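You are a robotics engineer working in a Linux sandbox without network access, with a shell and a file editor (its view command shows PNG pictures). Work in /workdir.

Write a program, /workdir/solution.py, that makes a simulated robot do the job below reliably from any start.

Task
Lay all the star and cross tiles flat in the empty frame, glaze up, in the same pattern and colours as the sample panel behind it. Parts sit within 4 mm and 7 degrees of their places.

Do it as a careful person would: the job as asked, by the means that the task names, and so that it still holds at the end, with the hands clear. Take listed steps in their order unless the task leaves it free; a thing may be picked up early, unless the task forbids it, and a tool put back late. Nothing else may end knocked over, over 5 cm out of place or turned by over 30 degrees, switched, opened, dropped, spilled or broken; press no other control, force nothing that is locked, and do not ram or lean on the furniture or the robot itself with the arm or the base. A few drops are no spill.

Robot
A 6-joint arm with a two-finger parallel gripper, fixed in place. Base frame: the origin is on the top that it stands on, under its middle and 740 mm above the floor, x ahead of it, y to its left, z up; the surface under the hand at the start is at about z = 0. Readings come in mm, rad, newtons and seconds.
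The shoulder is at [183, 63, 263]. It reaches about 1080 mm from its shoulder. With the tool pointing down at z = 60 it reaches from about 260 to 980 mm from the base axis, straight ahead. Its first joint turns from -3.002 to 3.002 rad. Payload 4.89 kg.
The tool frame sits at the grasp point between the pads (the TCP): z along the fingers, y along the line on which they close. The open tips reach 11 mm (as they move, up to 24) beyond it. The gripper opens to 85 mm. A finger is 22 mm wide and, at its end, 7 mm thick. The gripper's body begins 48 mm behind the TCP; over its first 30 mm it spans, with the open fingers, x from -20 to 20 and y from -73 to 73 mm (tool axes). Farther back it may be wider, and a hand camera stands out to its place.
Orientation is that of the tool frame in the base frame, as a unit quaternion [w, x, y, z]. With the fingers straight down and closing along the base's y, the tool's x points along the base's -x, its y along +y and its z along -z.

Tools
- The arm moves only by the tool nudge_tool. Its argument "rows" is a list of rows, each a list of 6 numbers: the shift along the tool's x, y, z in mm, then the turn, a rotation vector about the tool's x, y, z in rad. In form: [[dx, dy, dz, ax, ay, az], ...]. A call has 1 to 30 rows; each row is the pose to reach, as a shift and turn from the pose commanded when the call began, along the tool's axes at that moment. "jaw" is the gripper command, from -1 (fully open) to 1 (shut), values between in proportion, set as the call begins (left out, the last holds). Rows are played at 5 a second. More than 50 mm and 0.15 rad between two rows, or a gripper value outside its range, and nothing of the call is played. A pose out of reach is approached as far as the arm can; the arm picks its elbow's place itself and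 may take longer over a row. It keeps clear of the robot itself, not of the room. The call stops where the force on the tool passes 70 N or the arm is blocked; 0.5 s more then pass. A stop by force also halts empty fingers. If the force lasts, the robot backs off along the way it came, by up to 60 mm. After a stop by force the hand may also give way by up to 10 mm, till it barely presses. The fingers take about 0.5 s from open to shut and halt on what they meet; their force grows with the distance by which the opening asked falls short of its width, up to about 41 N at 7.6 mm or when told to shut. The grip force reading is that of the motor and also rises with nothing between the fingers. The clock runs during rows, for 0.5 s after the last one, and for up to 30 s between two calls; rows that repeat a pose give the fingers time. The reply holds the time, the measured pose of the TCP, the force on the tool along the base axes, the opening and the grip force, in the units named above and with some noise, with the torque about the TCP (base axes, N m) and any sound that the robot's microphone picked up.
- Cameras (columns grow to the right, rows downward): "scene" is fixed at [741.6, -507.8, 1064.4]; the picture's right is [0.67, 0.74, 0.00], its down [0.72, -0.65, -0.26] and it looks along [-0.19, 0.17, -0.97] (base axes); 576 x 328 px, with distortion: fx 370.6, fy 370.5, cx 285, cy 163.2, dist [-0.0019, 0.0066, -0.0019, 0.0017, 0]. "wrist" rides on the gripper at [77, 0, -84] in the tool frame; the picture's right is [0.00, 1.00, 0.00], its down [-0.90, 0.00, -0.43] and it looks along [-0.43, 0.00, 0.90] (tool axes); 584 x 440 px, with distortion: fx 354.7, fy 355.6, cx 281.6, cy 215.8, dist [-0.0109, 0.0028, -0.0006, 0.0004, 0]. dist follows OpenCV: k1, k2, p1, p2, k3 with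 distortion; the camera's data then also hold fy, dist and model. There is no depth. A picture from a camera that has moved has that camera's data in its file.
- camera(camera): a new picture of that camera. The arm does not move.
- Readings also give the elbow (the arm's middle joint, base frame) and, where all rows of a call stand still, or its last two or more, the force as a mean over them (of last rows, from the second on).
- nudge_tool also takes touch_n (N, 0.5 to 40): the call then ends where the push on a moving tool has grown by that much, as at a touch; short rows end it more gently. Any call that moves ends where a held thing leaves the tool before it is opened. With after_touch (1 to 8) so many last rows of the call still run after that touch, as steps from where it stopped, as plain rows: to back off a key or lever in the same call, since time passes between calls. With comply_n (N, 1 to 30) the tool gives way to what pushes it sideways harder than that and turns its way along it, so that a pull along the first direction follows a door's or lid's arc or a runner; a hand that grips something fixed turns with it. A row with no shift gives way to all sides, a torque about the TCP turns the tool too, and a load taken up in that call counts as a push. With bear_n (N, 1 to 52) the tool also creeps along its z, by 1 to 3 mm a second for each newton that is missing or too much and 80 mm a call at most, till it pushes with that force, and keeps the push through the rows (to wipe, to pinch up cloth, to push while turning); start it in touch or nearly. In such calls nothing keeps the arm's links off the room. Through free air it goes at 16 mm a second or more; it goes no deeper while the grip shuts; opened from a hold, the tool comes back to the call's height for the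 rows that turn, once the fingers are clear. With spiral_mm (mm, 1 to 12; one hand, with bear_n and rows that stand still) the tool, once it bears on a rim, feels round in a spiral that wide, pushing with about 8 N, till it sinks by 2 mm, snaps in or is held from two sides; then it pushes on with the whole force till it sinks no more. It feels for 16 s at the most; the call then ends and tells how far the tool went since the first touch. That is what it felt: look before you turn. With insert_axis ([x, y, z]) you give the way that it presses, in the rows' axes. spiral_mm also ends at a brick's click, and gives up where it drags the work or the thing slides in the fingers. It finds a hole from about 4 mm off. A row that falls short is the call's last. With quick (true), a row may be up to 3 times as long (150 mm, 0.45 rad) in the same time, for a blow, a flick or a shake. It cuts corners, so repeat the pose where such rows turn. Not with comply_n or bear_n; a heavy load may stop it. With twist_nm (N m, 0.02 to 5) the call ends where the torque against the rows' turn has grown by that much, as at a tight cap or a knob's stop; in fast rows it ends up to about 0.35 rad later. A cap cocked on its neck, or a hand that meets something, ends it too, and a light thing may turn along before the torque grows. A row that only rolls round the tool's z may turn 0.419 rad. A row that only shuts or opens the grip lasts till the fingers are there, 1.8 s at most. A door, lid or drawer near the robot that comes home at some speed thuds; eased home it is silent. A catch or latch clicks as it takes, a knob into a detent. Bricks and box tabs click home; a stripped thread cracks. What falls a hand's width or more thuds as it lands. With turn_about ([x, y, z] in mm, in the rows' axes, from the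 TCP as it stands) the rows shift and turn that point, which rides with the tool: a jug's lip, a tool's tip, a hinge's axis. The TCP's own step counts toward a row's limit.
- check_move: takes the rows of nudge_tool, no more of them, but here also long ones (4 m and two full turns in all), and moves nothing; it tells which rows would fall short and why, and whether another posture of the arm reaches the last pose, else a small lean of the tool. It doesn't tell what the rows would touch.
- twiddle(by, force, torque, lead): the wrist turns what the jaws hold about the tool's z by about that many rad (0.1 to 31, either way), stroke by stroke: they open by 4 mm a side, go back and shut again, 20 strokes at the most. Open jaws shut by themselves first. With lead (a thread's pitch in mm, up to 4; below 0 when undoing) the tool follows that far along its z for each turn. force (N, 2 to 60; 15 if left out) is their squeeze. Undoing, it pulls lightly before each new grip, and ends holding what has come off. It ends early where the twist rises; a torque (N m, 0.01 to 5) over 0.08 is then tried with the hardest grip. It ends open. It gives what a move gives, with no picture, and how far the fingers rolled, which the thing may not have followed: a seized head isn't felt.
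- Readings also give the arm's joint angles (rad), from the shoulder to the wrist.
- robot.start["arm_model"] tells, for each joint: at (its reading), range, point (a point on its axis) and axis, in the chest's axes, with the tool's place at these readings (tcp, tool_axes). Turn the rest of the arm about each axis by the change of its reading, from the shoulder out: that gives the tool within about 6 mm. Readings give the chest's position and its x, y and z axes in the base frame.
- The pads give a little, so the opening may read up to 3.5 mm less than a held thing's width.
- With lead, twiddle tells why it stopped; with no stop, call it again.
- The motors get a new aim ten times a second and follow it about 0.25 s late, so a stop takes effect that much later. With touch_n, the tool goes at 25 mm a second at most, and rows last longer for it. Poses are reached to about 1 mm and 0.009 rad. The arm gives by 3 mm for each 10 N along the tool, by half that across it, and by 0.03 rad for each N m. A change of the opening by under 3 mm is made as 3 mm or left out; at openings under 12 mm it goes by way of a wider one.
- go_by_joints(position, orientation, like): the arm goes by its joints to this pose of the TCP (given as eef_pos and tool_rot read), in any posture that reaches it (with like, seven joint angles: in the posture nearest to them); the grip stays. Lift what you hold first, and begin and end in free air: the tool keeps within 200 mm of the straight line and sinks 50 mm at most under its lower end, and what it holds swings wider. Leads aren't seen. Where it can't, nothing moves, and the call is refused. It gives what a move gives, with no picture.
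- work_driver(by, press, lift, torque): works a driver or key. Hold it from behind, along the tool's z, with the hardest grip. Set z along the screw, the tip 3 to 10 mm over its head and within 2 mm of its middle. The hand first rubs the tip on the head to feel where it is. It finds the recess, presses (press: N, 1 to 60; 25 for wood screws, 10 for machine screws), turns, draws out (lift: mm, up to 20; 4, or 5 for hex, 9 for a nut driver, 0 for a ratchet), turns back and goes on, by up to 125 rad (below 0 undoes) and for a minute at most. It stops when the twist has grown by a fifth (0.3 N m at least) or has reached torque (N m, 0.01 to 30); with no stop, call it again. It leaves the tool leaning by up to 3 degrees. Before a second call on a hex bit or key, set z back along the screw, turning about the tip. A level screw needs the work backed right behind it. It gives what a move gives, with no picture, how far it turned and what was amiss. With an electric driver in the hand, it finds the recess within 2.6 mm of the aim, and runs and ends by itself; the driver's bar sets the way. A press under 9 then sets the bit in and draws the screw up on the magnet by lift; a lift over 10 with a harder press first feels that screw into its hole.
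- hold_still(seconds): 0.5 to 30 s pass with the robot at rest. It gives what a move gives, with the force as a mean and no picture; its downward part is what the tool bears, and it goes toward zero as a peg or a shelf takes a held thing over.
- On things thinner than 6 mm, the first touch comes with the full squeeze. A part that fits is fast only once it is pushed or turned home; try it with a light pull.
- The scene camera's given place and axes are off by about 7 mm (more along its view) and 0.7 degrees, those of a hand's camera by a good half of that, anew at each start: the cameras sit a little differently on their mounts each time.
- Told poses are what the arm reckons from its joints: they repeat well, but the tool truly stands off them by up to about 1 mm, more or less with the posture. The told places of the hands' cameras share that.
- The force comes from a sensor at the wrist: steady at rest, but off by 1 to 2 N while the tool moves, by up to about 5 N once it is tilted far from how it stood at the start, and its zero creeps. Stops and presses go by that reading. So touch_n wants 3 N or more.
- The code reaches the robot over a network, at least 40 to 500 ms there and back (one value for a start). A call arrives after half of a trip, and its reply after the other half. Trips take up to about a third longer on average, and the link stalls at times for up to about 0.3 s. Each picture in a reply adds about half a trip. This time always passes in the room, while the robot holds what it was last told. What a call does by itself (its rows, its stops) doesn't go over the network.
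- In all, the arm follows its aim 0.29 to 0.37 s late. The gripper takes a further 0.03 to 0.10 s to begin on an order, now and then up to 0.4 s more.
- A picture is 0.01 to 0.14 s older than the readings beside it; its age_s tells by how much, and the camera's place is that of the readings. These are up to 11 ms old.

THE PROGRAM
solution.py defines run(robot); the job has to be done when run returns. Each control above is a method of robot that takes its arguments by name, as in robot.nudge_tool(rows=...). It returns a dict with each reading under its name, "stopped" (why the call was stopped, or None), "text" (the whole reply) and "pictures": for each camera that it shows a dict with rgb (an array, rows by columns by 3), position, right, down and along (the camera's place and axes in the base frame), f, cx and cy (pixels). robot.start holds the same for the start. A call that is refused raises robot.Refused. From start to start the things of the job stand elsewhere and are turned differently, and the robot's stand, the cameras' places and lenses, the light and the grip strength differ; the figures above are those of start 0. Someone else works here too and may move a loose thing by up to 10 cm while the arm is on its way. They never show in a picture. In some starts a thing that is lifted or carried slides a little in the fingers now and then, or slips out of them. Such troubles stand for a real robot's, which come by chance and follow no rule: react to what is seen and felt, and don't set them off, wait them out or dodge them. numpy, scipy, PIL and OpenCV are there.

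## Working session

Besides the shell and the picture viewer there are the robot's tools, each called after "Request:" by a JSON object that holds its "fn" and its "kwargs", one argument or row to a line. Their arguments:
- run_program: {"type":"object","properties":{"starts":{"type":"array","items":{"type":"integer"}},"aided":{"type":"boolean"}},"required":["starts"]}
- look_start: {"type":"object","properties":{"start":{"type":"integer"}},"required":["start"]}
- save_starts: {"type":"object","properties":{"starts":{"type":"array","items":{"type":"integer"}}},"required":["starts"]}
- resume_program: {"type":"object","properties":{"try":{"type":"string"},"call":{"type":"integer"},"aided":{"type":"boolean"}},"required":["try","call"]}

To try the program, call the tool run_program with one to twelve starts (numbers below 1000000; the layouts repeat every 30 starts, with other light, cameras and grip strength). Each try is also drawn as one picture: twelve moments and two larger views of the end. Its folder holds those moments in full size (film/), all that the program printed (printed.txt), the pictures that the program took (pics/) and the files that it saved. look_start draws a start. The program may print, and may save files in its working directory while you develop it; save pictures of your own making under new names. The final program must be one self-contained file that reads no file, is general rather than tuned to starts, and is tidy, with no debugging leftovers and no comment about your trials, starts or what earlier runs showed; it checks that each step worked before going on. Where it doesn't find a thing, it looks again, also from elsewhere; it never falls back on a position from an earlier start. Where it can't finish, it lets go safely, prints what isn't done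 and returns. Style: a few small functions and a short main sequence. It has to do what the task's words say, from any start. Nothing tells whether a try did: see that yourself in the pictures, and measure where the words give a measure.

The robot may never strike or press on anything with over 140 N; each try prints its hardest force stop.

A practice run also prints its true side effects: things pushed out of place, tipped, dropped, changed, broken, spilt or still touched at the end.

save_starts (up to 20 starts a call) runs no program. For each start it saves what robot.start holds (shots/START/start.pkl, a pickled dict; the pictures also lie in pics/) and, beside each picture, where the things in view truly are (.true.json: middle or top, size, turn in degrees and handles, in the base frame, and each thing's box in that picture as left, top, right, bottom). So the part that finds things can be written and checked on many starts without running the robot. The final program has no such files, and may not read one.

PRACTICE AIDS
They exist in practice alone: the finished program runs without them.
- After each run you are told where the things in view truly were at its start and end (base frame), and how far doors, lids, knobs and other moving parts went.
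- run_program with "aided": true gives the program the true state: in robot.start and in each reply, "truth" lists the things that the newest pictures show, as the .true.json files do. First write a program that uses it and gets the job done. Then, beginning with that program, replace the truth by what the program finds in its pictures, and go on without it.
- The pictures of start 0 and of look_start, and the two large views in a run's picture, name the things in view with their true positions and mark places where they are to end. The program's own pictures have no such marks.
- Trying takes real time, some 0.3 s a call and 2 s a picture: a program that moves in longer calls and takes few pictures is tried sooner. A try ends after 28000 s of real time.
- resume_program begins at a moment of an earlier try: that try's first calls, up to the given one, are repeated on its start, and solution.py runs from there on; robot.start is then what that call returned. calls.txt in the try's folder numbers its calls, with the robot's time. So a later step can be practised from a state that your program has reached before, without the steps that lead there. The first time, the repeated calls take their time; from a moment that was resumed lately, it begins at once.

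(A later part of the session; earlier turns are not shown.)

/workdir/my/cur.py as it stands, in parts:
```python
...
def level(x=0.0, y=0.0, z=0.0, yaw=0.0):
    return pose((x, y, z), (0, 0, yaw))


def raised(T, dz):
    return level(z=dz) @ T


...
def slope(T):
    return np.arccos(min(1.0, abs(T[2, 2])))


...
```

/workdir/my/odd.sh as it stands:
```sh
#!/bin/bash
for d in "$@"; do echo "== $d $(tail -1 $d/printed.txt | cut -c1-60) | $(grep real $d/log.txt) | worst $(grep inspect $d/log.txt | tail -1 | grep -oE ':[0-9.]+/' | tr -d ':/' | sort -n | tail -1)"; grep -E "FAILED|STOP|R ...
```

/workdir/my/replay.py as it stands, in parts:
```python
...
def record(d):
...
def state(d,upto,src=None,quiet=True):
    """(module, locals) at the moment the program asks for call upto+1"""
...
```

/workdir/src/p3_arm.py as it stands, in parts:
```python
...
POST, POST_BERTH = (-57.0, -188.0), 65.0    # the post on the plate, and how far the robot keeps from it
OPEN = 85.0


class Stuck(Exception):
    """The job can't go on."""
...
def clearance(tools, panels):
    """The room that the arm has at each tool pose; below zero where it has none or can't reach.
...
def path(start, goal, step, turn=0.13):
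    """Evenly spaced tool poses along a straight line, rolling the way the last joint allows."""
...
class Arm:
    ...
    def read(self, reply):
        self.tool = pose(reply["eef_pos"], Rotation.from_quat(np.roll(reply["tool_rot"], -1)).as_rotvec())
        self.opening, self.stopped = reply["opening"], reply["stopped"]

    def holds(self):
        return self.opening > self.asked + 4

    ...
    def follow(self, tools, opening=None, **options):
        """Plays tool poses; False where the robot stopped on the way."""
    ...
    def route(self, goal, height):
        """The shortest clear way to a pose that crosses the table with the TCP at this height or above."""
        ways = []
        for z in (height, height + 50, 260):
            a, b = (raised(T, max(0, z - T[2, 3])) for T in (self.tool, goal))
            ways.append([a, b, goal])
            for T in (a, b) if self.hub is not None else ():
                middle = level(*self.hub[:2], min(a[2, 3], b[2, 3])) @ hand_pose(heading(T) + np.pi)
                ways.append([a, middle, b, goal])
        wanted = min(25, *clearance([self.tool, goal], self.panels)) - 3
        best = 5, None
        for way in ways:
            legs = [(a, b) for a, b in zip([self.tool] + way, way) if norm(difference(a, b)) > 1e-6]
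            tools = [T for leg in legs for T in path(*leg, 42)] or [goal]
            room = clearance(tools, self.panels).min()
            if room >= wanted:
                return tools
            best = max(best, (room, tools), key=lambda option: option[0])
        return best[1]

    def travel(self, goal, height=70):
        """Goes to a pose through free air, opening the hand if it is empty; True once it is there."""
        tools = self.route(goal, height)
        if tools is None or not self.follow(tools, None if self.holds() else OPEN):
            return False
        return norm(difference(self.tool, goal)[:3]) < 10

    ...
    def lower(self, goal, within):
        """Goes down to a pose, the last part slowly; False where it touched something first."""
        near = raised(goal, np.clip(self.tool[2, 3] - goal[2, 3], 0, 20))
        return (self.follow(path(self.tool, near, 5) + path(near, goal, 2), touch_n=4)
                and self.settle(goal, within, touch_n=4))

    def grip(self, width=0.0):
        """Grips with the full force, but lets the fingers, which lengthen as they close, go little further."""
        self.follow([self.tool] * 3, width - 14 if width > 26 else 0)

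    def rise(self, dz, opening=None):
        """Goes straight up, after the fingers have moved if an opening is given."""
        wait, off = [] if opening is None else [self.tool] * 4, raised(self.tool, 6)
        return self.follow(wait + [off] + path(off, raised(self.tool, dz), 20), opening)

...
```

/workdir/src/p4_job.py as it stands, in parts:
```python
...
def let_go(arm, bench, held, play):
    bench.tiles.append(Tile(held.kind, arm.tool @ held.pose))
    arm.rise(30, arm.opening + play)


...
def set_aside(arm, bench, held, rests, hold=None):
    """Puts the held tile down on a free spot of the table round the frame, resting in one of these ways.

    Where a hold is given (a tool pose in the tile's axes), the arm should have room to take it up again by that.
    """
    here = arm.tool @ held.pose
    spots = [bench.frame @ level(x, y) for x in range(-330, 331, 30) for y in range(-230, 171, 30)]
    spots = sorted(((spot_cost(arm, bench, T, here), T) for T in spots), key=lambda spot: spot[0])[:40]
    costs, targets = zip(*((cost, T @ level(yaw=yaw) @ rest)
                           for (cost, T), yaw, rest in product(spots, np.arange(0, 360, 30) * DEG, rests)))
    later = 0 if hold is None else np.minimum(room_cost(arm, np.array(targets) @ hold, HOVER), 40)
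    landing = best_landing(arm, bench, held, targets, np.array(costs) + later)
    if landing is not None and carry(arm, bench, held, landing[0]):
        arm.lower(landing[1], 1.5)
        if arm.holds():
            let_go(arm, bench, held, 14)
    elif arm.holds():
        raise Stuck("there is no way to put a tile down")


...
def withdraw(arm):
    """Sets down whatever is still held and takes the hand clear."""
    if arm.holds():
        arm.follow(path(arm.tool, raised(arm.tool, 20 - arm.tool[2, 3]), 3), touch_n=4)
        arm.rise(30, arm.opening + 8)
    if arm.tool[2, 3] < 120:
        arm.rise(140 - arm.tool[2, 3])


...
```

Request:
{"fn": "run_program", "kwargs": {
  "starts": [60,61,62,63,64,65,66,67,69,70,71,72]
}}

```text
start 60: the program ran to its end; ended at 737 s after 359 calls; force stops 0; side effects: none; picture: runs/028_start60/film.png
truly, at the start (base frame, mm): tile frame middle [542.0, -233.0, 13.0], turned 0.0 degrees; corner tile middle [417.0, -47.0, 7.0], turned -16.0 degrees; corner tile middle [498.0, -92.0, 7.0], turned 12.0 degrees; corner tile middle [571.0, -81.0, 7.0], turned 14.0 degrees; corner tile middle [634.0, -82.0, 7.0], turned -7.0 degrees; edge tile middle [754.0, -231.0, 7.0], turned -10.0 degrees; edge tile middle [743.0, -134.0, 7.0], turned -5.0 degrees; edge tile middle [732.0, -27.0, 7.0], turned 9.0 degrees; edge tile middle [851.0, -218.0, 7.0], turned 17.0 degrees; edge tile middle [900.0, -132.0, 7.0], turned 11.0 degrees; edge tile middle [849.0, -48.0, 7.0], turned -74.0 degrees; white star tile middle [187.0, -188.0, 7.0], turned -3.0 degrees; yellow star tile middle [328.0, -373.0, 7.0], turned -11.0 degrees; blue star tile middle [187.0, -334.0, 7.0], turned -7.0 degrees; yellow star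 tile middle [201.0, -49.0, 7.0], turned -9.0 degrees; white star tile middle [305.0, -247.0, 7.0], turned 17.0 degrees
truly, at the end (base frame, mm): tile frame middle [542.0, -233.0, 13.0], turned 0.0 degrees; corner tile middle [641.0, -173.0, 23.0], turned 179.0 degrees; corner tile middle [643.0, -292.0, 23.0], turned 90.0 degrees; corner tile middle [441.0, -294.0, 23.0], turned 0.0 degrees; corner tile middle [441.0, -172.0, 23.0], turned -89.0 degrees; edge tile middle [441.0, -234.0, 23.0], turned -90.0 degrees; edge tile middle [502.0, -293.0, 23.0], turned 0.0 degrees; edge tile middle [582.0, -293.0, 23.0], turned 0.0 degrees; edge tile middle [501.0, -173.0, 23.0], turned -180.0 degrees; edge tile middle [641.0, -231.0, 23.0], turned 90.0 degrees; edge tile middle [581.0, -173.0, 23.0], turned -179.0 degrees; white star tile middle [462.0, -273.0, 23.0], turned 45.0 degrees; yellow star tile middle [541.0, -193.0, 23.0], turned 0.0 degrees; blue star tile middle [622.0, -272.0, 23.0], turned 0.0 degrees; blue star tile middle [461.0, -193.0, 23.0], turned 45.0 degrees; yellow star tile middle [542.0, -274.0, 23.0], turned 0.0 degrees
All tiles lie in the frame as in the sample.

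start 61: the program ran to its end; ended at 495 s after 315 calls; force stops 0; side effects: none; picture: runs/028_start61/film.png
truly, at the start (base frame, mm): tile frame middle [567.0, -182.0, 13.0], turned -44.0 degrees; corner tile middle [595.0, -9.0, 7.0], turned -56.0 degrees; corner tile middle [651.0, -52.0, 7.0], turned -40.0 degrees; corner tile middle [725.0, -72.0, 7.0], turned -23.0 degrees; corner tile middle [793.0, -134.0, 7.0], turned -58.0 degrees; edge tile middle [745.0, -302.0, 7.0], turned -42.0 degrees; edge tile middle [786.0, -253.0, 7.0], turned -34.0 degrees; edge tile middle [852.0, -212.0, 7.0], turned -42.0 degrees; edge tile middle [762.0, -440.0, 7.0], turned -32.0 degrees; edge tile middle [860.0, -417.0, 7.0], turned -46.0 degrees; edge tile middle [902.0, -349.0, 7.0], turned -141.0 degrees; white star tile middle [369.0, 67.0, 7.0], turned -42.0 degrees; yellow star tile middle [361.0, -231.0, 7.0], turned -75.0 degrees; blue star tile middle [548.0, 93.0, 7.0], turned -16.0 degrees; blue star tile middle [247.0, -77.0, 7.0], turned -68.0 degrees; yellow star tile middle [424.0, 191.0, 7.0], turned -17.0 degrees
truly, at the end (base frame, mm): tile frame middle [567.0, -182.0, 13.0], turned -44.0 degrees; corner tile middle [680.0, -209.0, 23.0], turned 136.0 degrees; corner tile middle [598.0, -296.0, 23.0], turned 46.0 degrees; corner tile middle [454.0, -154.0, 23.0], turned -45.0 degrees; corner tile middle [537.0, -70.0, 23.0], turned -134.0 degrees; edge tile middle [495.0, -112.0, 23.0], turned -135.0 degrees; edge tile middle [497.0, -197.0, 23.0], turned -44.0 degrees; edge tile middle [554.0, -253.0, 23.0], turned -44.0 degrees; edge tile middle [581.0, -111.0, 23.0], turned 135.0 degrees; edge tile middle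 [639.0, -252.0, 23.0], turned 45.0 degrees; edge tile middle [637.0, -168.0, 23.0], turned 136.0 degrees; white star tile middle [482.0, -154.0, 23.0], turned -89.0 degrees; yellow star tile middle [594.0, -153.0, 23.0], turned -44.0 degrees; blue star tile middle [596.0, -267.0, 23.0], turned -44.0 degrees; blue star tile middle [537.0, -97.0, 23.0], turned -44.0 degrees; yellow star tile middle [538.0, -211.0, 23.0], turned -44.0 degrees
All tiles lie in the frame as in the sample.

start 62: the program ran to its end; ended at 618 s after 353 calls; force stops 0; side effects: none; picture: runs/028_start62/film.png
truly, at the start (base frame, mm): tile frame middle [278.0, -537.0, 13.0], turned -94.0 degrees; corner tile middle [433.0, -427.0, 7.0], turned -64.0 degrees; corner tile middle [470.0, -502.0, 7.0], turned -103.0 degrees; corner tile middle [428.0, -581.0, 7.0], turned -78.0 degrees; corner tile middle [427.0, -654.0, 7.0], turned -88.0 degrees; edge tile middle [313.0, -739.0, 7.0], turned -83.0 degrees; edge tile middle [377.0, -740.0, 7.0], turned -100.0 degrees; edge tile middle [500.0, -744.0, 7.0], turned -107.0 degrees; edge tile middle [266.0, -901.0, 7.0], turned -74.0 degrees; edge tile middle [374.0, -872.0, 7.0], turned -115.0 degrees; edge tile middle [511.0, -864.0, 7.0], turned -68.0 degrees; white star tile middle [302.0, -191.0, 7.0], turned -84.0 degrees; yellow star tile middle [200.0, -318.0, 7.0], turned -106.0 degrees; blue star tile middle [458.0, -345.0, 7.0], turned -86.0 degrees; blue star tile middle [190.0, -161.0, 7.0], turned -103.0 degrees; yellow star tile middle [448.0, -178.0, 7.0], turned -68.0 degrees
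truly, at the end (base frame, mm): tile frame middle [278.0, -537.0, 13.0], turned -94.0 degrees; corner tile middle [211.0, -632.0, 23.0], turned -4.0 degrees; corner tile middle [331.0, -641.0, 23.0], turned 86.0 degrees; corner tile middle [225.0, -432.0, 23.0], turned -94.0 degrees; corner tile middle [346.0, -443.0, 23.0], turned 176.0 degrees; edge tile middle [285.0, -436.0, 23.0], turned 176.0 degrees; edge tile middle [220.0, -493.0, 23.0], turned -95.0 degrees; edge tile middle [215.0, -571.0, 23.0], turned -95.0 degrees; edge tile middle [335.0, -581.0, 23.0], turned 85.0 degrees; edge tile middle [341.0, -501.0, 23.0], turned 86.0 degrees; edge tile middle [270.0, -635.0, 23.0], turned -4.0 degrees; white star tile middle [244.0, -454.0, 23.0], turned -95.0 degrees; yellow star tile middle [318.0, -540.0, 23.0], turned -94.0 degrees; blue star tile middle [232.0, -612.0, 23.0], turned -139.0 degrees; blue star tile middle [323.0, -461.0, 23.0], turned -94.0 degrees; yellow star tile middle [238.0, -533.0, 23.0], turned -94.0 degrees
All tiles lie in the frame as in the sample.

start 63: the program ran to its end; ended at 639 s after 348 calls; force stops 0; side effects: none; picture: runs/028_start63/film.png
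truly, at the start (base frame, mm): tile frame middle [527.0, 227.0, 13.0], turned 4.0 degrees; corner tile middle [407.0, 394.0, 7.0], turned -43.0 degrees; corner tile middle [483.0, 374.0, 7.0], turned -9.0 degrees; corner tile middle [579.0, 390.0, 7.0], turned 133.0 degrees; corner tile middle [666.0, 407.0, 7.0], turned 10.0 degrees; edge tile middle [765.0, 170.0, 7.0], turned -177.0 degrees; edge tile middle [732.0, 274.0, 7.0], turned 11.0 degrees; edge tile middle [745.0, 356.0, 7.0], turned -7.0 degrees; edge tile middle [836.0, 268.0, 7.0], turned -4.0 degrees; edge tile middle [897.0, 336.0, 7.0], turned -3.0 degrees; edge tile middle [831.0, 502.0, 7.0], turned -5.0 degrees; white star tile middle [208.0, 255.0, 7.0], turned 6.0 degrees; yellow star tile middle [317.0, 135.0, 7.0], turned -15.0 degrees; blue star tile middle [315.0, 370.0, 7.0], turned 17.0 degrees; blue star tile middle [200.0, 137.0, 7.0], turned -4.0 degrees; yellow star tile middle [180.0, 421.0, 7.0], turned -1.0 degrees
truly, at the end (base frame, mm): tile frame middle [527.0, 227.0, 13.0], turned 3.0 degrees; corner tile middle [624.0, 294.0, 23.0], turned -177.0 degrees; corner tile middle [632.0, 173.0, 23.0], turned 93.0 degrees; corner tile middle [430.0, 160.0, 23.0], turned 3.0 degrees; corner tile middle [423.0, 281.0, 23.0], turned -87.0 degrees; edge tile middle [485.0, 285.0, 23.0], turned -176.0 degrees; edge tile middle [427.0, 221.0, 23.0], turned -86.0 degrees; edge tile middle [492.0, 164.0, 23.0], turned 3.0 degrees; edge tile middle [571.0, 169.0, 23.0], turned 4.0 degrees; edge tile middle [564.0, 290.0, 23.0], turned -176.0 degrees; edge tile middle [625.0, 234.0, 23.0], turned 94.0 degrees; white star tile middle [449.0, 182.0, 23.0], turned -41.0 degrees; yellow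 star tile middle [526.0, 266.0, 23.0], turned 4.0 degrees; blue star tile middle [608.0, 192.0, 23.0], turned 3.0 degrees; blue star tile middle [444.0, 262.0, 23.0], turned 3.0 degrees; yellow star tile middle [529.0, 187.0, 23.0], turned -42.0 degrees
All tiles lie in the frame as in the sample.

start 64: the program ran to its end; ended at 581 s after 357 calls; force stops 0; side effects: none; picture: runs/028_start64/film.png
truly, at the start (base frame, mm): tile frame middle [533.0, -269.0, 13.0], turned 2.0 degrees; corner tile middle [424.0, -64.0, 7.0], turned -15.0 degrees; corner tile middle [503.0, -87.0, 7.0], turned -135.0 degrees; corner tile middle [648.0, -129.0, 7.0], turned 7.0 degrees; corner tile middle [589.0, -40.0, 7.0], turned -35.0 degrees; edge tile middle [744.0, -220.0, 7.0], turned 8.0 degrees; edge tile middle [756.0, -128.0, 7.0], turned -11.0 degrees; edge tile middle [757.0, -22.0, 7.0], turned 14.0 degrees; edge tile middle [852.0, -226.0, 7.0], turned -8.0 degrees; edge tile middle [892.0, -116.0, 7.0], turned 19.0 degrees; edge tile middle [862.0, -37.0, 7.0], turned 13.0 degrees; white star tile middle [205.0, -186.0, 7.0], turned 2.0 degrees; yellow star tile middle [313.0, -351.0, 7.0], turned -24.0 degrees; blue star tile middle [322.0, -55.0, 7.0], turned 18.0 degrees; blue star tile middle [173.0, -289.0, 7.0], turned -11.0 degrees; yellow star tile middle [205.0, -82.0, 7.0], turned 5.0 degrees
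truly, at the end (base frame, mm): tile frame middle [533.0, -269.0, 13.0], turned 2.0 degrees; corner tile middle [630.0, -206.0, 23.0], turned -177.0 degrees; corner tile middle [635.0, -327.0, 23.0], turned 92.0 degrees; corner tile middle [435.0, -333.0, 23.0], turned 1.0 degrees; corner tile middle [431.0, -214.0, 23.0], turned -88.0 degrees; edge tile middle [434.0, -273.0, 23.0], turned -87.0 degrees; edge tile middle [495.0, -331.0, 23.0], turned 2.0 degrees; edge tile middle [633.0, -266.0, 23.0], turned 92.0 degrees; edge tile middle [491.0, -212.0, 23.0], turned -178.0 degrees; edge tile middle [576.0, -328.0, 23.0], turned 2.0 degrees; edge tile middle [571.0, -208.0, 23.0], turned -178.0 degrees; white star tile middle [454.0, -313.0, 23.0], turned 2.0 degrees; yellow star tile middle [533.0, -231.0, 23.0], turned 2.0 degrees; blue star tile middle [614.0, -307.0, 23.0], turned 2.0 degrees; blue star tile middle [453.0, -234.0, 23.0], turned 2.0 degrees; yellow star tile middle [535.0, -310.0, 23.0], turned 2.0 degrees
All tiles lie in the frame as in the sample.

start 65: the program ran to its end; ended at 749 s after 372 calls; force stops 0; side effects: none; picture: runs/028_start65/film.png
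truly, at the start (base frame, mm): tile frame middle [184.0, 566.0, 13.0], turned 45.0 degrees; corner tile middle [-8.0, 606.0, 7.0], turned 54.0 degrees; corner tile middle [55.0, 655.0, 7.0], turned 71.0 degrees; corner tile middle [96.0, 703.0, 7.0], turned 63.0 degrees; corner tile middle [149.0, 757.0, 7.0], turned 140.0 degrees; edge tile middle [403.0, 718.0, 7.0], turned 85.0 degrees; edge tile middle [273.0, 798.0, 7.0], turned 28.0 degrees; edge tile middle [208.0, 848.0, 7.0], turned 29.0 degrees; edge tile middle [456.0, 806.0, 7.0], turned 77.0 degrees; edge tile middle [398.0, 883.0, 7.0], turned 51.0 degrees; edge tile middle [326.0, 938.0, 7.0], turned 74.0 degrees; yellow star tile middle [64.0, 362.0, 7.0], turned 45.0 degrees; blue star tile middle [-81.0, 525.0, 7.0], turned 56.0 degrees; blue star tile middle [-19.0, 244.0, 7.0], turned 27.0 degrees; yellow star tile middle [-201.0, 450.0, 7.0], turned 68.0 degrees; white star tile middle [-2.0, 445.0, 7.0], turned 48.0 degrees
truly, at the end (base frame, mm): tile frame middle [184.0, 566.0, 13.0], turned 45.0 degrees; corner tile middle [212.0, 679.0, 23.0], turned -135.0 degrees; corner tile middle [297.0, 595.0, 23.0], turned 134.0 degrees; corner tile middle [154.0, 453.0, 23.0], turned 44.0 degrees; corner tile middle [71.0, 537.0, 23.0], turned -44.0 degrees; edge tile middle [114.0, 580.0, 23.0], turned -135.0 degrees; edge tile middle [113.0, 495.0, 23.0], turned -45.0 degrees; edge tile middle [197.0, 495.0, 23.0], turned 45.0 degrees; edge tile middle [170.0, 635.0, 23.0], turned -135.0 degrees; edge tile middle [253.0, 552.0, 23.0], turned 45.0 degrees; edge tile middle [254.0, 635.0, 23.0], turned 135.0 degrees; white star tile middle [155.0, 482.0, 23.0], turned 0.0 degrees; yellow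 star tile middle [155.0, 593.0, 23.0], turned 45.0 degrees; blue star tile middle [268.0, 594.0, 23.0], turned 45.0 degrees; blue star tile middle [100.0, 537.0, 23.0], turned 0.0 degrees; yellow star tile middle [212.0, 537.0, 23.0], turned 45.0 degrees
All tiles lie in the frame as in the sample.

start 66: the program ran to its end; ended at 697 s after 342 calls; force stops 0; side effects: none; picture: runs/028_start66/film.png
truly, at the start (base frame, mm): tile frame middle [215.0, 541.0, 13.0], turned 51.0 degrees; corner tile middle [-3.0, 616.0, 7.0], turned 41.0 degrees; corner tile middle [69.0, 611.0, 7.0], turned 40.0 degrees; corner tile middle [54.0, 694.0, 7.0], turned 69.0 degrees; corner tile middle [110.0, 775.0, 7.0], turned 39.0 degrees; edge tile middle [339.0, 708.0, 7.0], turned 24.0 degrees; edge tile middle [258.0, 794.0, 7.0], turned 37.0 degrees; edge tile middle [189.0, 838.0, 7.0], turned 31.0 degrees; edge tile middle [413.0, 782.0, 7.0], turned -124.0 degrees; edge tile middle [377.0, 860.0, 7.0], turned 68.0 degrees; edge tile middle [191.0, 955.0, 7.0], turned 28.0 degrees; white star tile middle [-84.0, 352.0, 7.0], turned 49.0 degrees; yellow star tile middle [82.0, 367.0, 7.0], turned -118.0 degrees; blue star tile middle [-104.0, 561.0, 7.0], turned 34.0 degrees; blue star tile middle [127.0, 259.0, 7.0], turned 55.0 degrees; white star tile middle [-4.0, 437.0, 7.0], turned 51.0 degrees
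truly, at the end (base frame, mm): tile frame middle [215.0, 541.0, 13.0], turned 51.0 degrees; corner tile middle [233.0, 657.0, 23.0], turned -129.0 degrees; corner tile middle [326.0, 582.0, 23.0], turned 140.0 degrees; corner tile middle [200.0, 426.0, 23.0], turned 51.0 degrees; corner tile middle [106.0, 502.0, 23.0], turned -40.0 degrees; edge tile middle [153.0, 463.0, 23.0], turned -39.0 degrees; edge tile middle [237.0, 473.0, 23.0], turned 51.0 degrees; edge tile middle [288.0, 534.0, 23.0], turned 51.0 degrees; edge tile middle [144.0, 548.0, 23.0], turned -130.0 degrees; edge tile middle [195.0, 610.0, 23.0], turned -129.0 degrees; edge tile middle [279.0, 619.0, 23.0], turned 139.0 degrees; white star tile middle [196.0, 453.0, 23.0], turned 6.0 degrees; yellow star tile middle [184.0, 565.0, 23.0], turned -130.0 degrees; blue star tile middle [135.0, 504.0, 23.0], turned 6.0 degrees; blue star tile middle [297.0, 578.0, 23.0], turned 51.0 degrees; yellow star tile middle [246.0, 516.0, 23.0], turned 6.0 degrees
All tiles lie in the frame as in the sample.

start 67: the program ran to its end; ended at 735 s after 392 calls; force stops 0; side effects: none; picture: runs/028_start67/film.png
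truly, at the start (base frame, mm): tile frame middle [525.0, -248.0, 13.0], turned 3.0 degrees; corner tile middle [422.0, -75.0, 7.0], turned 0.0 degrees; corner tile middle [487.0, -57.0, 7.0], turned 114.0 degrees; corner tile middle [564.0, -78.0, 7.0], turned -25.0 degrees; corner tile middle [637.0, -74.0, 7.0], turned -2.0 degrees; edge tile middle [756.0, -265.0, 7.0], turned -6.0 degrees; edge tile middle [738.0, -130.0, 7.0], turned -34.0 degrees; edge tile middle [762.0, 12.0, 7.0], turned 26.0 degrees; edge tile middle [868.0, -291.0, 7.0], turned 21.0 degrees; edge tile middle [903.0, -136.0, 7.0], turned 12.0 degrees; edge tile middle [772.0, 87.0, 7.0], turned -8.0 degrees; white star tile middle [176.0, -192.0, 7.0], turned 4.0 degrees; yellow star tile middle [317.0, -320.0, 7.0], turned -18.0 degrees; blue star tile middle [332.0, -73.0, 7.0], turned -7.0 degrees; blue star tile middle [178.0, -300.0, 7.0], turned -12.0 degrees; yellow star tile middle [216.0, -43.0, 7.0], turned 28.0 degrees
truly, at the end (base frame, mm): tile frame middle [525.0, -248.0, 13.0], turned 3.0 degrees; corner tile middle [622.0, -182.0, 23.0], turned -178.0 degrees; corner tile middle [627.0, -304.0, 23.0], turned 93.0 degrees; corner tile middle [428.0, -312.0, 23.0], turned 3.0 degrees; corner tile middle [422.0, -193.0, 23.0], turned -88.0 degrees; edge tile middle [482.0, -190.0, 23.0], turned -178.0 degrees; edge tile middle [426.0, -253.0, 23.0], turned -87.0 degrees; edge tile middle [489.0, -310.0, 23.0], turned 3.0 degrees; edge tile middle [561.0, -187.0, 23.0], turned -177.0 degrees; edge tile middle [568.0, -306.0, 23.0], turned 3.0 degrees; edge tile middle [625.0, -243.0, 23.0], turned 92.0 degrees; white star tile middle [448.0, -290.0, 23.0], turned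 48.0 degrees; yellow star tile middle [521.0, -208.0, 23.0], turned 3.0 degrees; blue star tile middle [606.0, -284.0, 23.0], turned 2.0 degrees; blue star tile middle [443.0, -213.0, 23.0], turned 3.0 degrees; yellow star tile middle [527.0, -288.0, 23.0], turned 3.0 degrees
All tiles lie in the frame as in the sample.

start 69: the program ran to its end; ended at 582 s after 376 calls; force stops 0; side effects: none; picture: runs/028_start69/film.png
truly, at the start (base frame, mm): tile frame middle [184.0, 566.0, 13.0], turned 45.0 degrees; corner tile middle [9.0, 603.0, 7.0], turned 41.0 degrees; corner tile middle [28.0, 677.0, 7.0], turned 24.0 degrees; corner tile middle [107.0, 682.0, 7.0], turned 37.0 degrees; corner tile middle [113.0, 762.0, 7.0], turned 55.0 degrees; edge tile middle [344.0, 715.0, 7.0], turned 25.0 degrees; edge tile middle [279.0, 795.0, 7.0], turned 57.0 degrees; edge tile middle [184.0, 817.0, 7.0], turned 41.0 degrees; edge tile middle [431.0, 823.0, 7.0], turned 75.0 degrees; edge tile middle [351.0, 874.0, 7.0], turned 37.0 degrees; edge tile middle [208.0, 974.0, 7.0], turned 27.0 degrees; white star tile middle [-73.0, 354.0, 7.0], turned 49.0 degrees; yellow star tile middle [103.0, 356.0, 7.0], turned 38.0 degrees; blue star tile middle [-80.0, 526.0, 7.0], turned 55.0 degrees; blue star tile middle [1.0, 270.0, 7.0], turned 30.0 degrees; yellow star tile middle [-193.0, 573.0, 7.0], turned 105.0 degrees
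truly, at the end (base frame, mm): tile frame middle [184.0, 566.0, 13.0], turned 45.0 degrees; corner tile middle [296.0, 594.0, 23.0], turned 135.0 degrees; corner tile middle [212.0, 679.0, 23.0], turned -134.0 degrees; corner tile middle [155.0, 451.0, 23.0], turned 46.0 degrees; corner tile middle [69.0, 538.0, 23.0], turned -45.0 degrees; edge tile middle [113.0, 579.0, 23.0], turned -135.0 degrees; edge tile middle [197.0, 494.0, 23.0], turned 45.0 degrees; edge tile middle [112.0, 495.0, 23.0], turned -45.0 degrees; edge tile middle [170.0, 636.0, 23.0], turned -135.0 degrees; edge tile middle [254.0, 551.0, 23.0], turned 45.0 degrees; edge tile middle [254.0, 636.0, 23.0], turned 135.0 degrees; white star tile middle [154.0, 480.0, 23.0], turned 0.0 degrees; yellow star tile middle [155.0, 592.0, 23.0], turned 45.0 degrees; blue star tile middle [267.0, 593.0, 23.0], turned 45.0 degrees; blue star tile middle [98.0, 537.0, 23.0], turned 45.0 degrees; yellow star tile middle [211.0, 536.0, 23.0], turned 45.0 degrees
All tiles lie in the frame as in the sample.

start 70: the program ran to its end; ended at 680 s after 425 calls; force stops 0; side effects: none; picture: runs/028_start70/film.png
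truly, at the start (base frame, mm): tile frame middle [524.0, 210.0, 13.0], turned 0.0 degrees; corner tile middle [435.0, 396.0, 7.0], turned 3.0 degrees; corner tile middle [489.0, 384.0, 7.0], turned 0.0 degrees; corner tile middle [546.0, 395.0, 7.0], turned -163.0 degrees; corner tile middle [629.0, 379.0, 7.0], turned 126.0 degrees; edge tile middle [741.0, 246.0, 7.0], turned -10.0 degrees; edge tile middle [750.0, 313.0, 7.0], turned 10.0 degrees; edge tile middle [720.0, 389.0, 7.0], turned 171.0 degrees; edge tile middle [865.0, 258.0, 7.0], turned -30.0 degrees; edge tile middle [868.0, 338.0, 7.0], turned 5.0 degrees; edge tile middle [747.0, 500.0, 7.0], turned -18.0 degrees; yellow star tile middle [314.0, 152.0, 7.0], turned -14.0 degrees; blue star tile middle [329.0, 398.0, 7.0], turned 5.0 degrees; blue star tile middle [205.0, 73.0, 7.0], turned 13.0 degrees; yellow star tile middle [215.0, 402.0, 7.0], turned -8.0 degrees; white star tile middle [291.0, 285.0, 7.0], turned 8.0 degrees
truly, at the end (base frame, mm): tile frame middle [524.0, 210.0, 13.0], turned 0.0 degrees; corner tile middle [624.0, 152.0, 23.0], turned 89.0 degrees; corner tile middle [424.0, 149.0, 23.0], turned 0.0 degrees; corner tile middle [624.0, 269.0, 23.0], turned -178.0 degrees; corner tile middle [422.0, 270.0, 23.0], turned -90.0 degrees; edge tile middle [424.0, 210.0, 23.0], turned -90.0 degrees; edge tile middle [484.0, 150.0, 23.0], turned 0.0 degrees; edge tile middle [564.0, 150.0, 23.0], turned 0.0 degrees; edge tile middle [483.0, 269.0, 23.0], turned -179.0 degrees; edge tile middle [563.0, 270.0, 23.0], turned -179.0 degrees; edge tile middle [624.0, 210.0, 23.0], turned 90.0 degrees; white star tile middle [444.0, 169.0, 23.0], turned -45.0 degrees; yellow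 star tile middle [522.0, 251.0, 23.0], turned 1.0 degrees; blue star tile middle [604.0, 172.0, 23.0], turned -45.0 degrees; blue star tile middle [444.0, 250.0, 23.0], turned 46.0 degrees; yellow star tile middle [524.0, 170.0, 23.0], turned -44.0 degrees
All tiles lie in the frame as in the sample.

start 71: the program ran to its end; ended at 520 s after 320 calls; force stops 0; side effects: none; picture: runs/028_start71/film.png
truly, at the start (base frame, mm): tile frame middle [566.0, -184.0, 13.0], turned -45.0 degrees; corner tile middle [602.0, 26.0, 7.0], turned -27.0 degrees; corner tile middle [642.0, -30.0, 7.0], turned -66.0 degrees; corner tile middle [713.0, -95.0, 7.0], turned -10.0 degrees; corner tile middle [785.0, -136.0, 7.0], turned -54.0 degrees; edge tile middle [723.0, -377.0, 7.0], turned -56.0 degrees; edge tile middle [777.0, -250.0, 7.0], turned -45.0 degrees; edge tile middle [846.0, -192.0, 7.0], turned -12.0 degrees; edge tile middle [850.0, -412.0, 7.0], turned -60.0 degrees; edge tile middle [873.0, -336.0, 7.0], turned 132.0 degrees; edge tile middle [943.0, -252.0, 7.0], turned -9.0 degrees; yellow star tile middle [365.0, -268.0, 7.0], turned -27.0 degrees; blue star tile middle [546.0, 96.0, 7.0], turned -26.0 degrees; blue star tile middle [341.0, -55.0, 7.0], turned -49.0 degrees; white star tile middle [452.0, -4.0, 7.0], turned 43.0 degrees; cross tile middle [613.0, -432.0, 7.0], turned -66.0 degrees
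truly, at the end (base frame, mm): tile frame middle [566.0, -184.0, 13.0], turned -45.0 degrees; corner tile middle [678.0, -212.0, 23.0], turned 133.0 degrees; corner tile middle [595.0, -297.0, 23.0], turned 45.0 degrees; corner tile middle [452.0, -155.0, 23.0], turned -45.0 degrees; corner tile middle [538.0, -69.0, 23.0], turned -136.0 degrees; edge tile middle [580.0, -113.0, 23.0], turned 135.0 degrees; edge tile middle [494.0, -114.0, 23.0], turned -135.0 degrees; edge tile middle [495.0, -198.0, 23.0], turned -45.0 degrees; edge tile middle [637.0, -169.0, 23.0], turned 135.0 degrees; edge tile middle [552.0, -255.0, 23.0], turned -45.0 degrees; edge tile middle [636.0, -255.0, 23.0], turned 44.0 degrees; white star tile middle [481.0, -155.0, 23.0], turned -89.0 degrees; yellow star tile middle [593.0, -155.0, 23.0], turned 0.0 degrees; blue star tile middle [537.0, -100.0, 23.0], turned -45.0 degrees; blue star tile middle [594.0, -269.0, 23.0], turned -45.0 degrees; yellow star tile middle [537.0, -212.0, 23.0], turned -45.0 degrees
All tiles lie in the frame as in the sample.

start 72: the program ran to its end; ended at 254 s after 149 calls; force stops 0; side effects: none; picture: runs/028_start72/film.png
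truly, at the start (base frame, mm): tile frame middle [356.0, 524.0, 13.0], turned 95.0 degrees; corner tile middle [146.0, 428.0, 7.0], turned -57.0 degrees; corner tile middle [167.0, 489.0, 7.0], turned 96.0 degrees; corner tile middle [174.0, 567.0, 7.0], turned -146.0 degrees; corner tile middle [209.0, 671.0, 7.0], turned 77.0 degrees; edge tile middle [291.0, 747.0, 7.0], turned -57.0 degrees; edge tile middle [207.0, 764.0, 7.0], turned 87.0 degrees; edge tile middle [145.0, 713.0, 7.0], turned 99.0 degrees; edge tile middle [362.0, 858.0, 7.0], turned 84.0 degrees; edge tile middle [243.0, 888.0, 7.0], turned 113.0 degrees; edge tile middle [10.0, 754.0, 7.0], turned 79.0 degrees; white star tile middle [294.0, 188.0, 7.0], turned 99.0 degrees; yellow star tile middle [435.0, 308.0, 7.0], turned 99.0 degrees; blue star tile middle [164.0, 320.0, 7.0], turned 113.0 degrees; blue star tile middle [415.0, 165.0, 7.0], turned 63.0 degrees; yellow star tile middle [145.0, 169.0, 7.0], turned 118.0 degrees
truly, at the end (base frame, mm): tile frame middle [356.0, 524.0, 13.0], turned 95.0 degrees; corner tile middle [287.0, 618.0, 23.0], turned -86.0 degrees; corner tile middle [306.0, 418.0, 23.0], turned 6.0 degrees; corner tile middle [426.0, 429.0, 23.0], turned 95.0 degrees; edge tile middle [365.0, 424.0, 23.0], turned 5.0 degrees; edge tile middle [420.0, 489.0, 23.0], turned 95.0 degrees; edge tile middle [362.0, 857.0, 7.0], turned 84.0 degrees; edge tile middle [243.0, 888.0, 7.0], turned 113.0 degrees; edge tile middle [10.0, 754.0, 7.0], turned 79.0 degrees; white star tile middle [294.0, 188.0, 7.0], turned 99.0 degrees; yellow star tile middle [435.0, 308.0, 7.0], turned 99.0 degrees; blue star tile middle [415.0, 165.0, 7.0], turned 63.0 degrees;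 white star tile middle [299.0, 316.0, 7.0], turned 99.0 degrees; cross tile middle [360.0, 484.0, 23.0], turned 95.0 degrees; cross tile middle [448.0, 857.0, 7.0], turned 90.0 degrees
Stopped: there is no way to put a tile down
Not done: these tiles aren't in their places: edge, edge, edge, cross, white, yellow, blue, blue, yellow, white
```

```bash
cd /workdir; W=150 my/odd.sh runs/028_*
```

```text
== runs/028_start60 All tiles lie in the frame as in the sample. | [359 736s] real 627 cpu 23 | worst 2.5
== runs/028_start61 All tiles lie in the frame as in the sample. | [315 495s] real 453 cpu 21 | worst 1.7
== runs/028_start62 All tiles lie in the frame as in the sample. | [353 618s] real 556 cpu 22 | worst 2.0
== runs/028_start63 All tiles lie in the frame as in the sample. | [348 638s] real 555 cpu 23 | worst 2.3
[124 235s] STOP row 4: the held thing left the tool [638.1, 289.5, 95.0] [0.2, -0.2, -0.7] 0.0
[125 236s]   LAY FAILED 2 0.0
[127 238s] LOOK_FOR [638.1 289.3  95. ] {'corner': 1} -> {} ['edge@[743.4 335.1  14. ] y-6.8 s0.0', 'corner@[633.  311.1  30. ] y-172.1 s0.0']
== runs/028_start64 All tiles lie in the frame as in the sample. | [357 580s] real 526 cpu 25 | worst 2.3
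[146 251s]   grasp FAILED [755.5 -18.3  79.3]
[148 252s] CLOSE edge@[761.5 -41.7  14. ] y14.4 s0.0 -> None
[150 255s] LOOK_FOR [757.6 -26.7  14. ] {'edge': 1} -> {} ['edge@[866.4 -56.7  14. ] y13.3 s0.0', 'edge@[798.9  32.4  14. ] y21.5 s0.0']
== runs/028_start65 All tiles lie in the frame as in the sample. | [372 748s] real 648 cpu 31 | worst 3.0
[103 209s] CLOSE cross@[439.  598.3  14. ] y58.4 s0.0 -> None
[222 460s] STOP row 5: the held thing left the tool [298.4, 791.2, 88.0] [0.2, 0.0, -1.1] 0.0
[223 462s]   LAY FAILED 6 0.0
[225 464s] LOOK_FOR [298.4 791.2  88. ] {'edge': 1} -> {} ['edge@@[321.2 843.   21.4] low5.0 tip90 down45 n0']
[233 477s] FALLEN edge@@[321.2 843.   21.4] low5.0 tip90 down45 n0 -> edge@@[324.1 841.8  14.5] low0.0 tip90 down-90 n-8
[242 504s] LOOK_FOR [310.2 844.  108.1] {'edge': 1} -> {} ['edge@[316.4 842.6  14. ] y82.0 s0.0']
== runs/028_start66 All tiles lie in the frame as in the sample. | [342 696s] real 599 cpu 22 | worst 1.8
== runs/028_start67 All tiles lie in the frame as in the sample. | [392 734s] real 621 cpu 28 | worst 2.2
[253 485s]   grasp FAILED [ 304.5 -200.7   72.5]
[255 486s] CLOSE white@[ 304.3 -201.2   14. ] y36.8 s0.0 -> None
[286 548s] STOP row 15: touch [314.4, -220.4, 19.4] [-0.5, 0.8, 0.3] 76.8
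[295 563s] STOP row 5: the held thing left the tool [436.2, -212.5, 62.4] [0.1, 0.8, -0.2] 63.3
[296 564s]   LAY FAILED 17 63.3
[298 566s] LOOK_FOR [ 436.1 -212.6   62.3] {'white': 1} -> {} ['white@[ 347.1 -217.3   14. ] y32.7 s0.0']
== runs/028_start69 All tiles lie in the frame as in the sample. | [376 581s] real 542 cpu 31 | worst 2.8
[104 157s] CLOSE edge@[350.8 696.2  14. ] y24.7 s0.0 -> None
[120 183s] CLOSE edge@[398.9 666.1  14. ] y25.9 s0.0 -> None
[237 373s] STOP row 5: the held thing left the tool [241.4, 828.4, 89.5] [0.3, 0.4, -0.3] 0.0
[238 374s]   LAY FAILED 6 0.0
[240 376s] LOOK_FOR [241.4 828.4  89.5] {'edge': 1} -> {} ['edge@@[254.2 845.5  19.5] low5.0 tip90 down-90 n-75']
[248 385s] FALLEN edge@@[254.2 845.5  19.5] low5.0 tip90 down-90 n-75 -> edge@@[252.9 845.5  14.5] low0.0 tip90 down-90 n-77
[257 410s] LOOK_FOR [249.4 859.1 107.9] {'edge': 1} -> {} ['edge@[251.5 853.1  14. ] y12.9 s0.0']
== runs/028_start70 All tiles lie in the frame as in the sample. | [425 680s] real 611 cpu 30 | worst 2.0
[28 55s]   grasp FAILED [493.  371.3  82.7]
[30 57s] CLOSE corner@[469.1 365.   14. ] y-0.0 s0.0 -> None
[148 251s] STOP row 5: the held thing left the tool [706.5, 366.7, 89.0] [0.1, -0.1, 0.7] 0.0
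[149 252s]   LAY FAILED 5 0.0
[151 253s] LOOK_FOR [706.5 366.9  89. ] {'edge': 1} -> {} ['edge@[740.3 481.8  14. ] y-17.7 s0.0', 'edge@[717.3 395.4  14. ] y-178.3 s0.0']
[200 339s] STOP row 10: the held thing left the tool [562.8, 209.0, 64.8] [-0.4, -0.7, -0.1] 38.5
[201 340s]   LAY FAILED 11 38.5
[203 342s] LOOK_FOR [562.9 209.   64.7] {'cross': 1} -> {} ['cross@[567.2 205.6  30. ] y84.9 s0.0']
== runs/028_start71 All tiles lie in the frame as in the sample. | [320 519s] real 475 cpu 21 | worst 1.7
== runs/028_start72 Not done: these tiles aren't in their places: edge, edge, ed | [149 254s] real 222 cpu 11 | worst 
[145 246s]   LAY FAILED 7 21.5
[146 248s] STOP row 3: touch [356.4, 857.9, 29.3] [1.1, 0.3, 0.6] 21.2
```

```bash
cd /workdir && tail -8 runs/028_start72/log.txt | cut -c1-220; cat > my/t44.py <<'E'
import sys,numpy as np
sys.path.insert(0,'my'); import replay
np.set_printoptions(suppress=True,precision=2,linewidth=220)
start,calls=replay.record('runs/028_start72')
for i in range(137,len(calls)):
    n,k,o=calls[i]; print(i+1,n,len(k.get('rows',[])),o.get('eef_pos'),o.get('tool_rot'),o.get('joint angles'),o.get('opening'),o.get('stopped'))
E
python my/t44.py
```

```text
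[123 205s] edge@[164.  716.2  14. ] y98.8 s0.0 -> 4 ok 1:2.3/0.3 4:0.6/0.3
[129 215s]   grasp cost 0.0 w 21.4 got 21.2 tilt 0 direct True [202.2 763.8  29.3]
[132 222s]   held [ 0.2 -0.5  0.   0.  -0.  -0.1] 21.2
[138 232s] edge@[226.7 762.8  14. ] y87.5 s0.0 -> 8 ok 1:2.3/0.3 8:0.4/0.3
[145 246s]   grasp cost 4.0 w 21.4 got 21.5 tilt 0 direct True [356.4 857.8  29.3]
[145 246s]   LAY FAILED 7 21.5
[146 248s] STOP stopped in row 3: the force on the tool changed by as much as was asked; the commanded pose now lies on the ro [356.4, 857.9, 29.3] [1.1, 0.3, 0.6] 21.2
[149 254s] real 222 cpu 11
138 camera 0 None None None None None
139 nudge_tool 23 [347.5, 860.0, 78.8] [0.01, 0.984, -0.049, 0.173] [1.189, 1.255, 0.0, 0.569, 1.922, 1.908, -1.868] 84.8 None
140 camera 0 None None None None None
141 nudge_tool 3 [356.9, 858.6, 80.0] [-0.003, 0.999, -0.051, 0.002] [1.091, 1.295, 0.0, 0.424, 1.726, 1.571, -1.948] 84.8 None
142 check_move 2 None None None None None
143 nudge_tool 5 [356.7, 857.7, 48.5] [0.0, 0.999, -0.051, -0.001] [1.089, 1.33, 0.0, 0.429, 1.759, 1.569, -1.95] 33.5 None
144 nudge_tool 11 [356.3, 857.8, 29.1] [0.0, 0.999, -0.051, -0.001] [1.089, 1.353, 0.0, 0.433, 1.785, 1.569, -1.95] 33.5 None
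145 nudge_tool 3 [356.4, 857.8, 29.3] [0.0, 0.999, -0.051, -0.001] [1.089, 1.353, 0.0, 0.433, 1.784, 1.569, -1.95] 21.5 None
146 nudge_tool 4 [356.4, 857.9, 29.3] [0.0, 0.999, -0.051, -0.001] [1.089, 1.353, 0.0, 0.433, 1.785, 1.569, -1.95] 21.2 stopped in row 3: the force on the tool changed by as much as was asked; the commanded pose now lies on the row's line, as far along as the tool got
147 hold_still 0 [356.4, 857.8, 29.3] [0.0, 0.999, -0.051, -0.001] [1.089, 1.353, 0.0, 0.433, 1.785, 1.569, -1.95] 21.2 None
148 nudge_tool 7 [356.3, 857.7, 59.2] [0.0, 0.999, -0.051, -0.001] [1.089, 1.319, 0.0, 0.424, 1.744, 1.569, -1.95] 29.2 None
149 nudge_tool 5 [356.3, 858.3, 139.8] [0.0, 0.999, -0.051, -0.001] [1.091, 1.272, 0.0, 0.314, 1.587, 1.569, -1.95] 29.2 None
```

View /workdir/runs/028_start72/film.png

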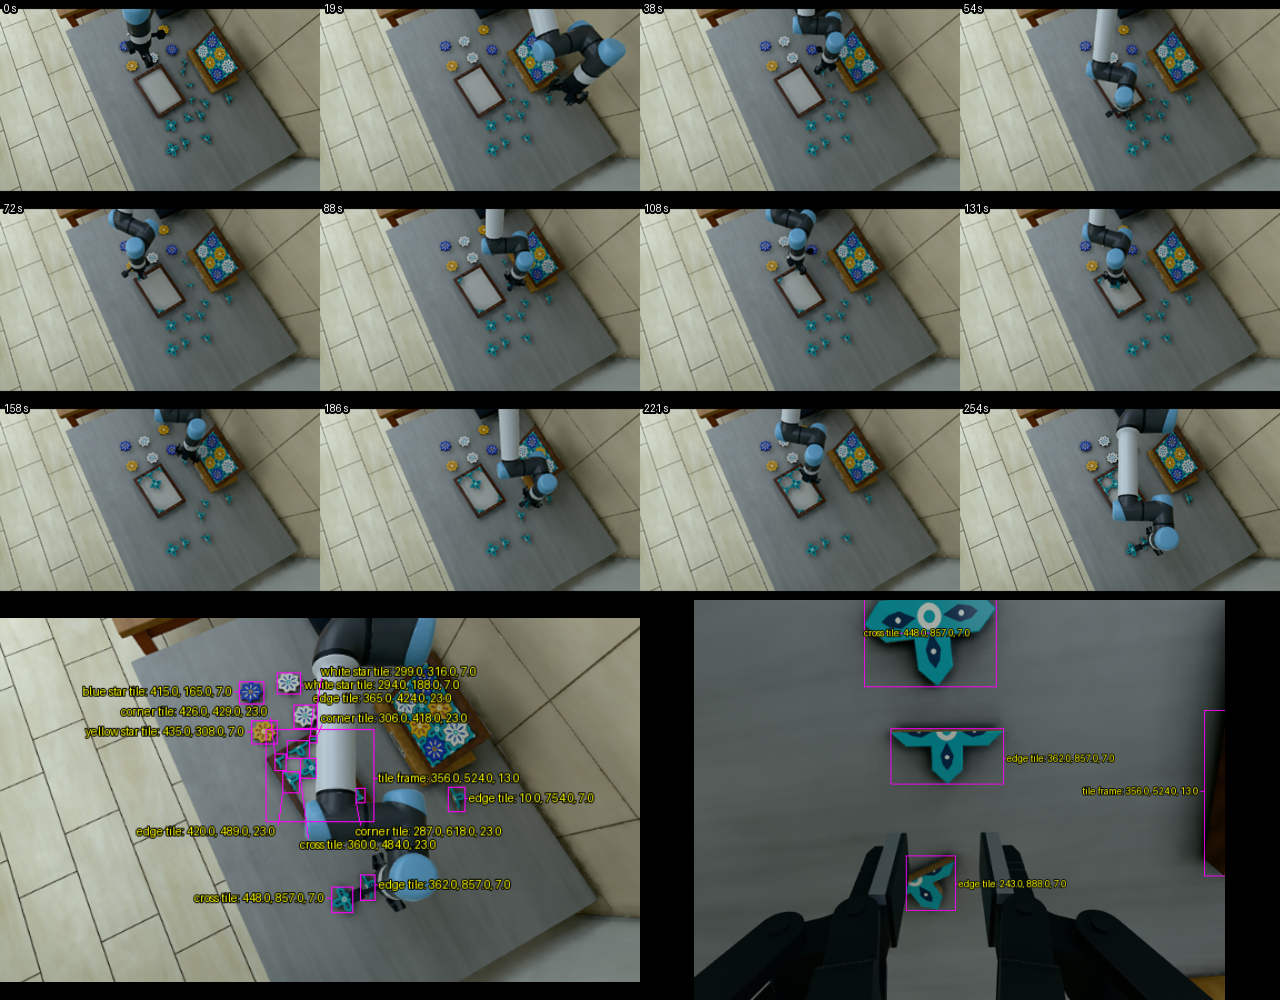

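```bash
cd /workdir && cat > my/t45.py <<'E'
import sys,numpy as np
sys.path.insert(0,'my'); import replay
np.set_printoptions(suppress=True,precision=2,linewidth=220)
m,L=replay.state('runs/028_start72',145); arm=L['arm']; b=L['bench']
print(arm.tool[:3,3],[(dz,round(float(m.clearance([m.raised(arm.tool,dz)],arm.panels)[0]),1)) for dz in (0,20,40,50,55,60,70)])
E
python my/t45.py
```

```text
Stopped: there is no way to put a tile down
[356.4 857.8  29.3] [(0, 17.2), (20, 16.7), (40, 15.8), (50, 15.1), (55, -0.3), (60, -0.7), (70, -1.6)]
```

```bash
cd /workdir && cat > my/ed.py <<'E'
def edit(p,*pairs):
    s=open(p).read()
    for old,new in pairs:
        assert s.count(old)==1,(s.count(old),old); s=s.replace(old,new)
    open(p,'w').write(s)
E
python - <<'E'
import sys; sys.path.insert(0,'my'); from ed import edit
edit('src/p3_arm.py',
('''        """The shortest clear way to a pose that crosses the table with the TCP at this height or above."""
        ways = []
        for z in (height, height + 50, 260):
''','''        """The shortest clear way to a pose that crosses the table with the TCP at this height or above.

        Where the arm's reach doesn't allow going straight up so far, the way climbs on a slope.
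        """
        ways = []
        for z in (height, height + 50, 260, CRUISE):
'''),
('middle = level(*self.hub[:2], min(a[2, 3], b[2, 3])) @','middle = level(*self.hub[:2], max(height, min(a[2, 3], b[2, 3]))) @'),
('def travel(self, goal, height=70):','def travel(self, goal, height=CRUISE):'),
('OPEN = 85.0\n','OPEN, CRUISE = 85.0, 70.0    # the widest opening; the least height of the TCP when it travels\n'),
('''    def grip(self, width=0.0):''','''    def sink(self):
        """Goes straight down till what it holds rests on something."""
        self.follow(path(self.tool, raised(self.tool, 20 - self.tool[2, 3]), 3), touch_n=4)

    def grip(self, width=0.0):'''))
edit('src/p4_job.py',
('''        arm.lower(landing[1], 1.5)
        if arm.holds():
            let_go(arm, bench, held, 14)
    elif arm.holds():
        raise Stuck("there is no way to put a tile down")
''','''        arm.lower(landing[1], 1.5)
    elif arm.holds():
        arm.sink()
    if arm.holds():
        let_go(arm, bench, held, 14)
'''),
('''        arm.follow(path(arm.tool, raised(arm.tool, 20 - arm.tool[2, 3]), 3), touch_n=4)
        arm.rise(30, arm.opening + 8)''','''        arm.sink()
        arm.rise(30, arm.opening + 8)'''))
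E
./build.sh final; cp solution.py my/cur.py; ls my; sed -n 1,60p $(ls my/*reach* my/*sim* 2>/dev/null | head -1)
```

```text
ba.py
ba2.py
ba3.py
cur.py
ed.py
exp_body.py
explib.py
lay.py
lint.py
m1.png
m2.png
m3.png
mkresume.py
o.png
o0.txt
o157.png
o160.png
o4.txt
odd.sh
pics.py
replay.py
s9.pkl
scenes0.png
scenes12.png
scenes18.png
scenes6.png
solution_v2dev.py
t1.py
t10.py
t11.py
t12.py
t13.py
t14.py
t15.py
t16.py
t17.py
t18.py
t19.py
t2.py
t20.py
t21.py
t22.py
t23.py
t24.py
t25.py
t26.py
t27.py
t28.py
t29.py
t3.py
t30.py
t31.py
t32.py
t33.py
t34.py
t35.py
t36.py
t37.py
t38.py
t39.py
t4.py
t40.py
t41.py
t42.py
t43.py
t44.py
t45.py
t5.py
t6.py
t7.py
t8.py
t9.py
u.py
x.npy
```

```bash
cd /workdir && grep -l plan_grips my/t*.py; cat $(grep -l plan_grips my/t*.py | sort -V | tail -1) | head -40; ls shots | tr '\n' ' '; ls runs | tr '\n' ' ' | cut -c1-1500
```

```text
my/t21.py
my/t22.py
my/t32.py
"""share of randomly moved tiles with no grip plan"""
import sys,numpy as np,re
sys.path.insert(0,'my'); import replay
np.set_printoptions(suppress=True,precision=0,linewidth=220)
new=replay.load('my/cur.py'); rng=np.random.default_rng(0)
for d in sys.argv[1:]:
    n=int(re.search(r'\[(\d+) \d+s\] survey',open(d+'/printed.txt').read()).group(1))
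    m,L=replay.state(d,n); a0,b0=L['arm'],L['bench']
    arm=new.Arm(a0.robot); arm.panels,arm.hub,arm.mount=a0.panels,a0.hub,a0.mount
    b=new.Bench(b0.frame); b.sample=b0.sample; b.pattern=[new.Tile(*p) for p in b0.pattern]; tiles=[new.Tile(*t) for t in b0.tiles]
    m=new; fr=b.frame; st=m.level(*b.sample[:2,3],0,m.heading(b.sample))
    stand=m.apply(st,np.c_[m.rectangle(152,93.5)+[0,21.5],np.zeros(4)]); plate=np.c_[m.rectangle(138.5,180)+[13.5,-65],np.zeros(4)]
    bad=[];tot=0
    while tot<120:
        i=rng.integers(len(tiles)); r,a=rng.uniform(40,100),rng.uniform(0,6.28)
        t=m.Tile(tiles[i].kind,m.level(r*np.cos(a),r*np.sin(a))@tiles[i].pose); b.tiles=tiles[:i]+tiles[i+1:]+[t]
        o=m.outline_of(t)
        if any(m.gap_between(s,o)<8 for s in [s for s,_ in b.solids(m.middle_of(t),t)]+[stand,plate]): continue
        tot+=1
        b.tiles=[t]
        pl=b.place([p.kind for p in b.pattern].index(t.kind)); arm.tool=m.level(*fr[:2,3],85)@m.hand_pose(np.arctan2(fr[1,3],fr[0,3]))
        ps=m.plan_grips(arm,b,t,pl); ok=any(arm.route(m.raised(p.tool,50),70) is not None for p in ps[:4])
        if not ok: bad.append(f"{t.kind}{m.middle_of(t)[:2]}f{m.apply(m.inv(fr),m.middle_of(t))[:2]}n{len(ps)}")
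    print(d,len(bad),tot,' '.join(bad),flush=True)
0 1 10 11 12 13 14 15 16 17 18 19 2 3 4 5 6 7 8 9 002_start1 003_start0 004_start0 005_start0 006_start0 007_start0 007_start2 007_start4 007_start9 008_start9 009_start9 010_start12 010_start17 010_start6 010_start9 011_start3 011_start9 012_start6 013_start6 014_start13 014_start19 014_start5 014_start7 015_start10 015_start11 015_start37 015_start8 016_start8 017_start14 018_start15 018_start16 018_start18 018_start38 019_start38 020_start32 020_start33 020_start39 020_start41 020_start43 020_start46 020_start47 020_start68 021_start30 021_start31 021_start34 021_start35 021_start36 021_start40 021_start42 021_start44 022_start33 022_start37 022_start38 022_start40 022_start44 022_start45 022_start48 022_start49 023_start49 024_start49 025_start45 026_start49 027_start45 028_start60 028_start61 028_start62 028_start63 028_start64 028_start65 028_start66 028_start67 028_start69 028_start70 028_start71 028_start72 
```

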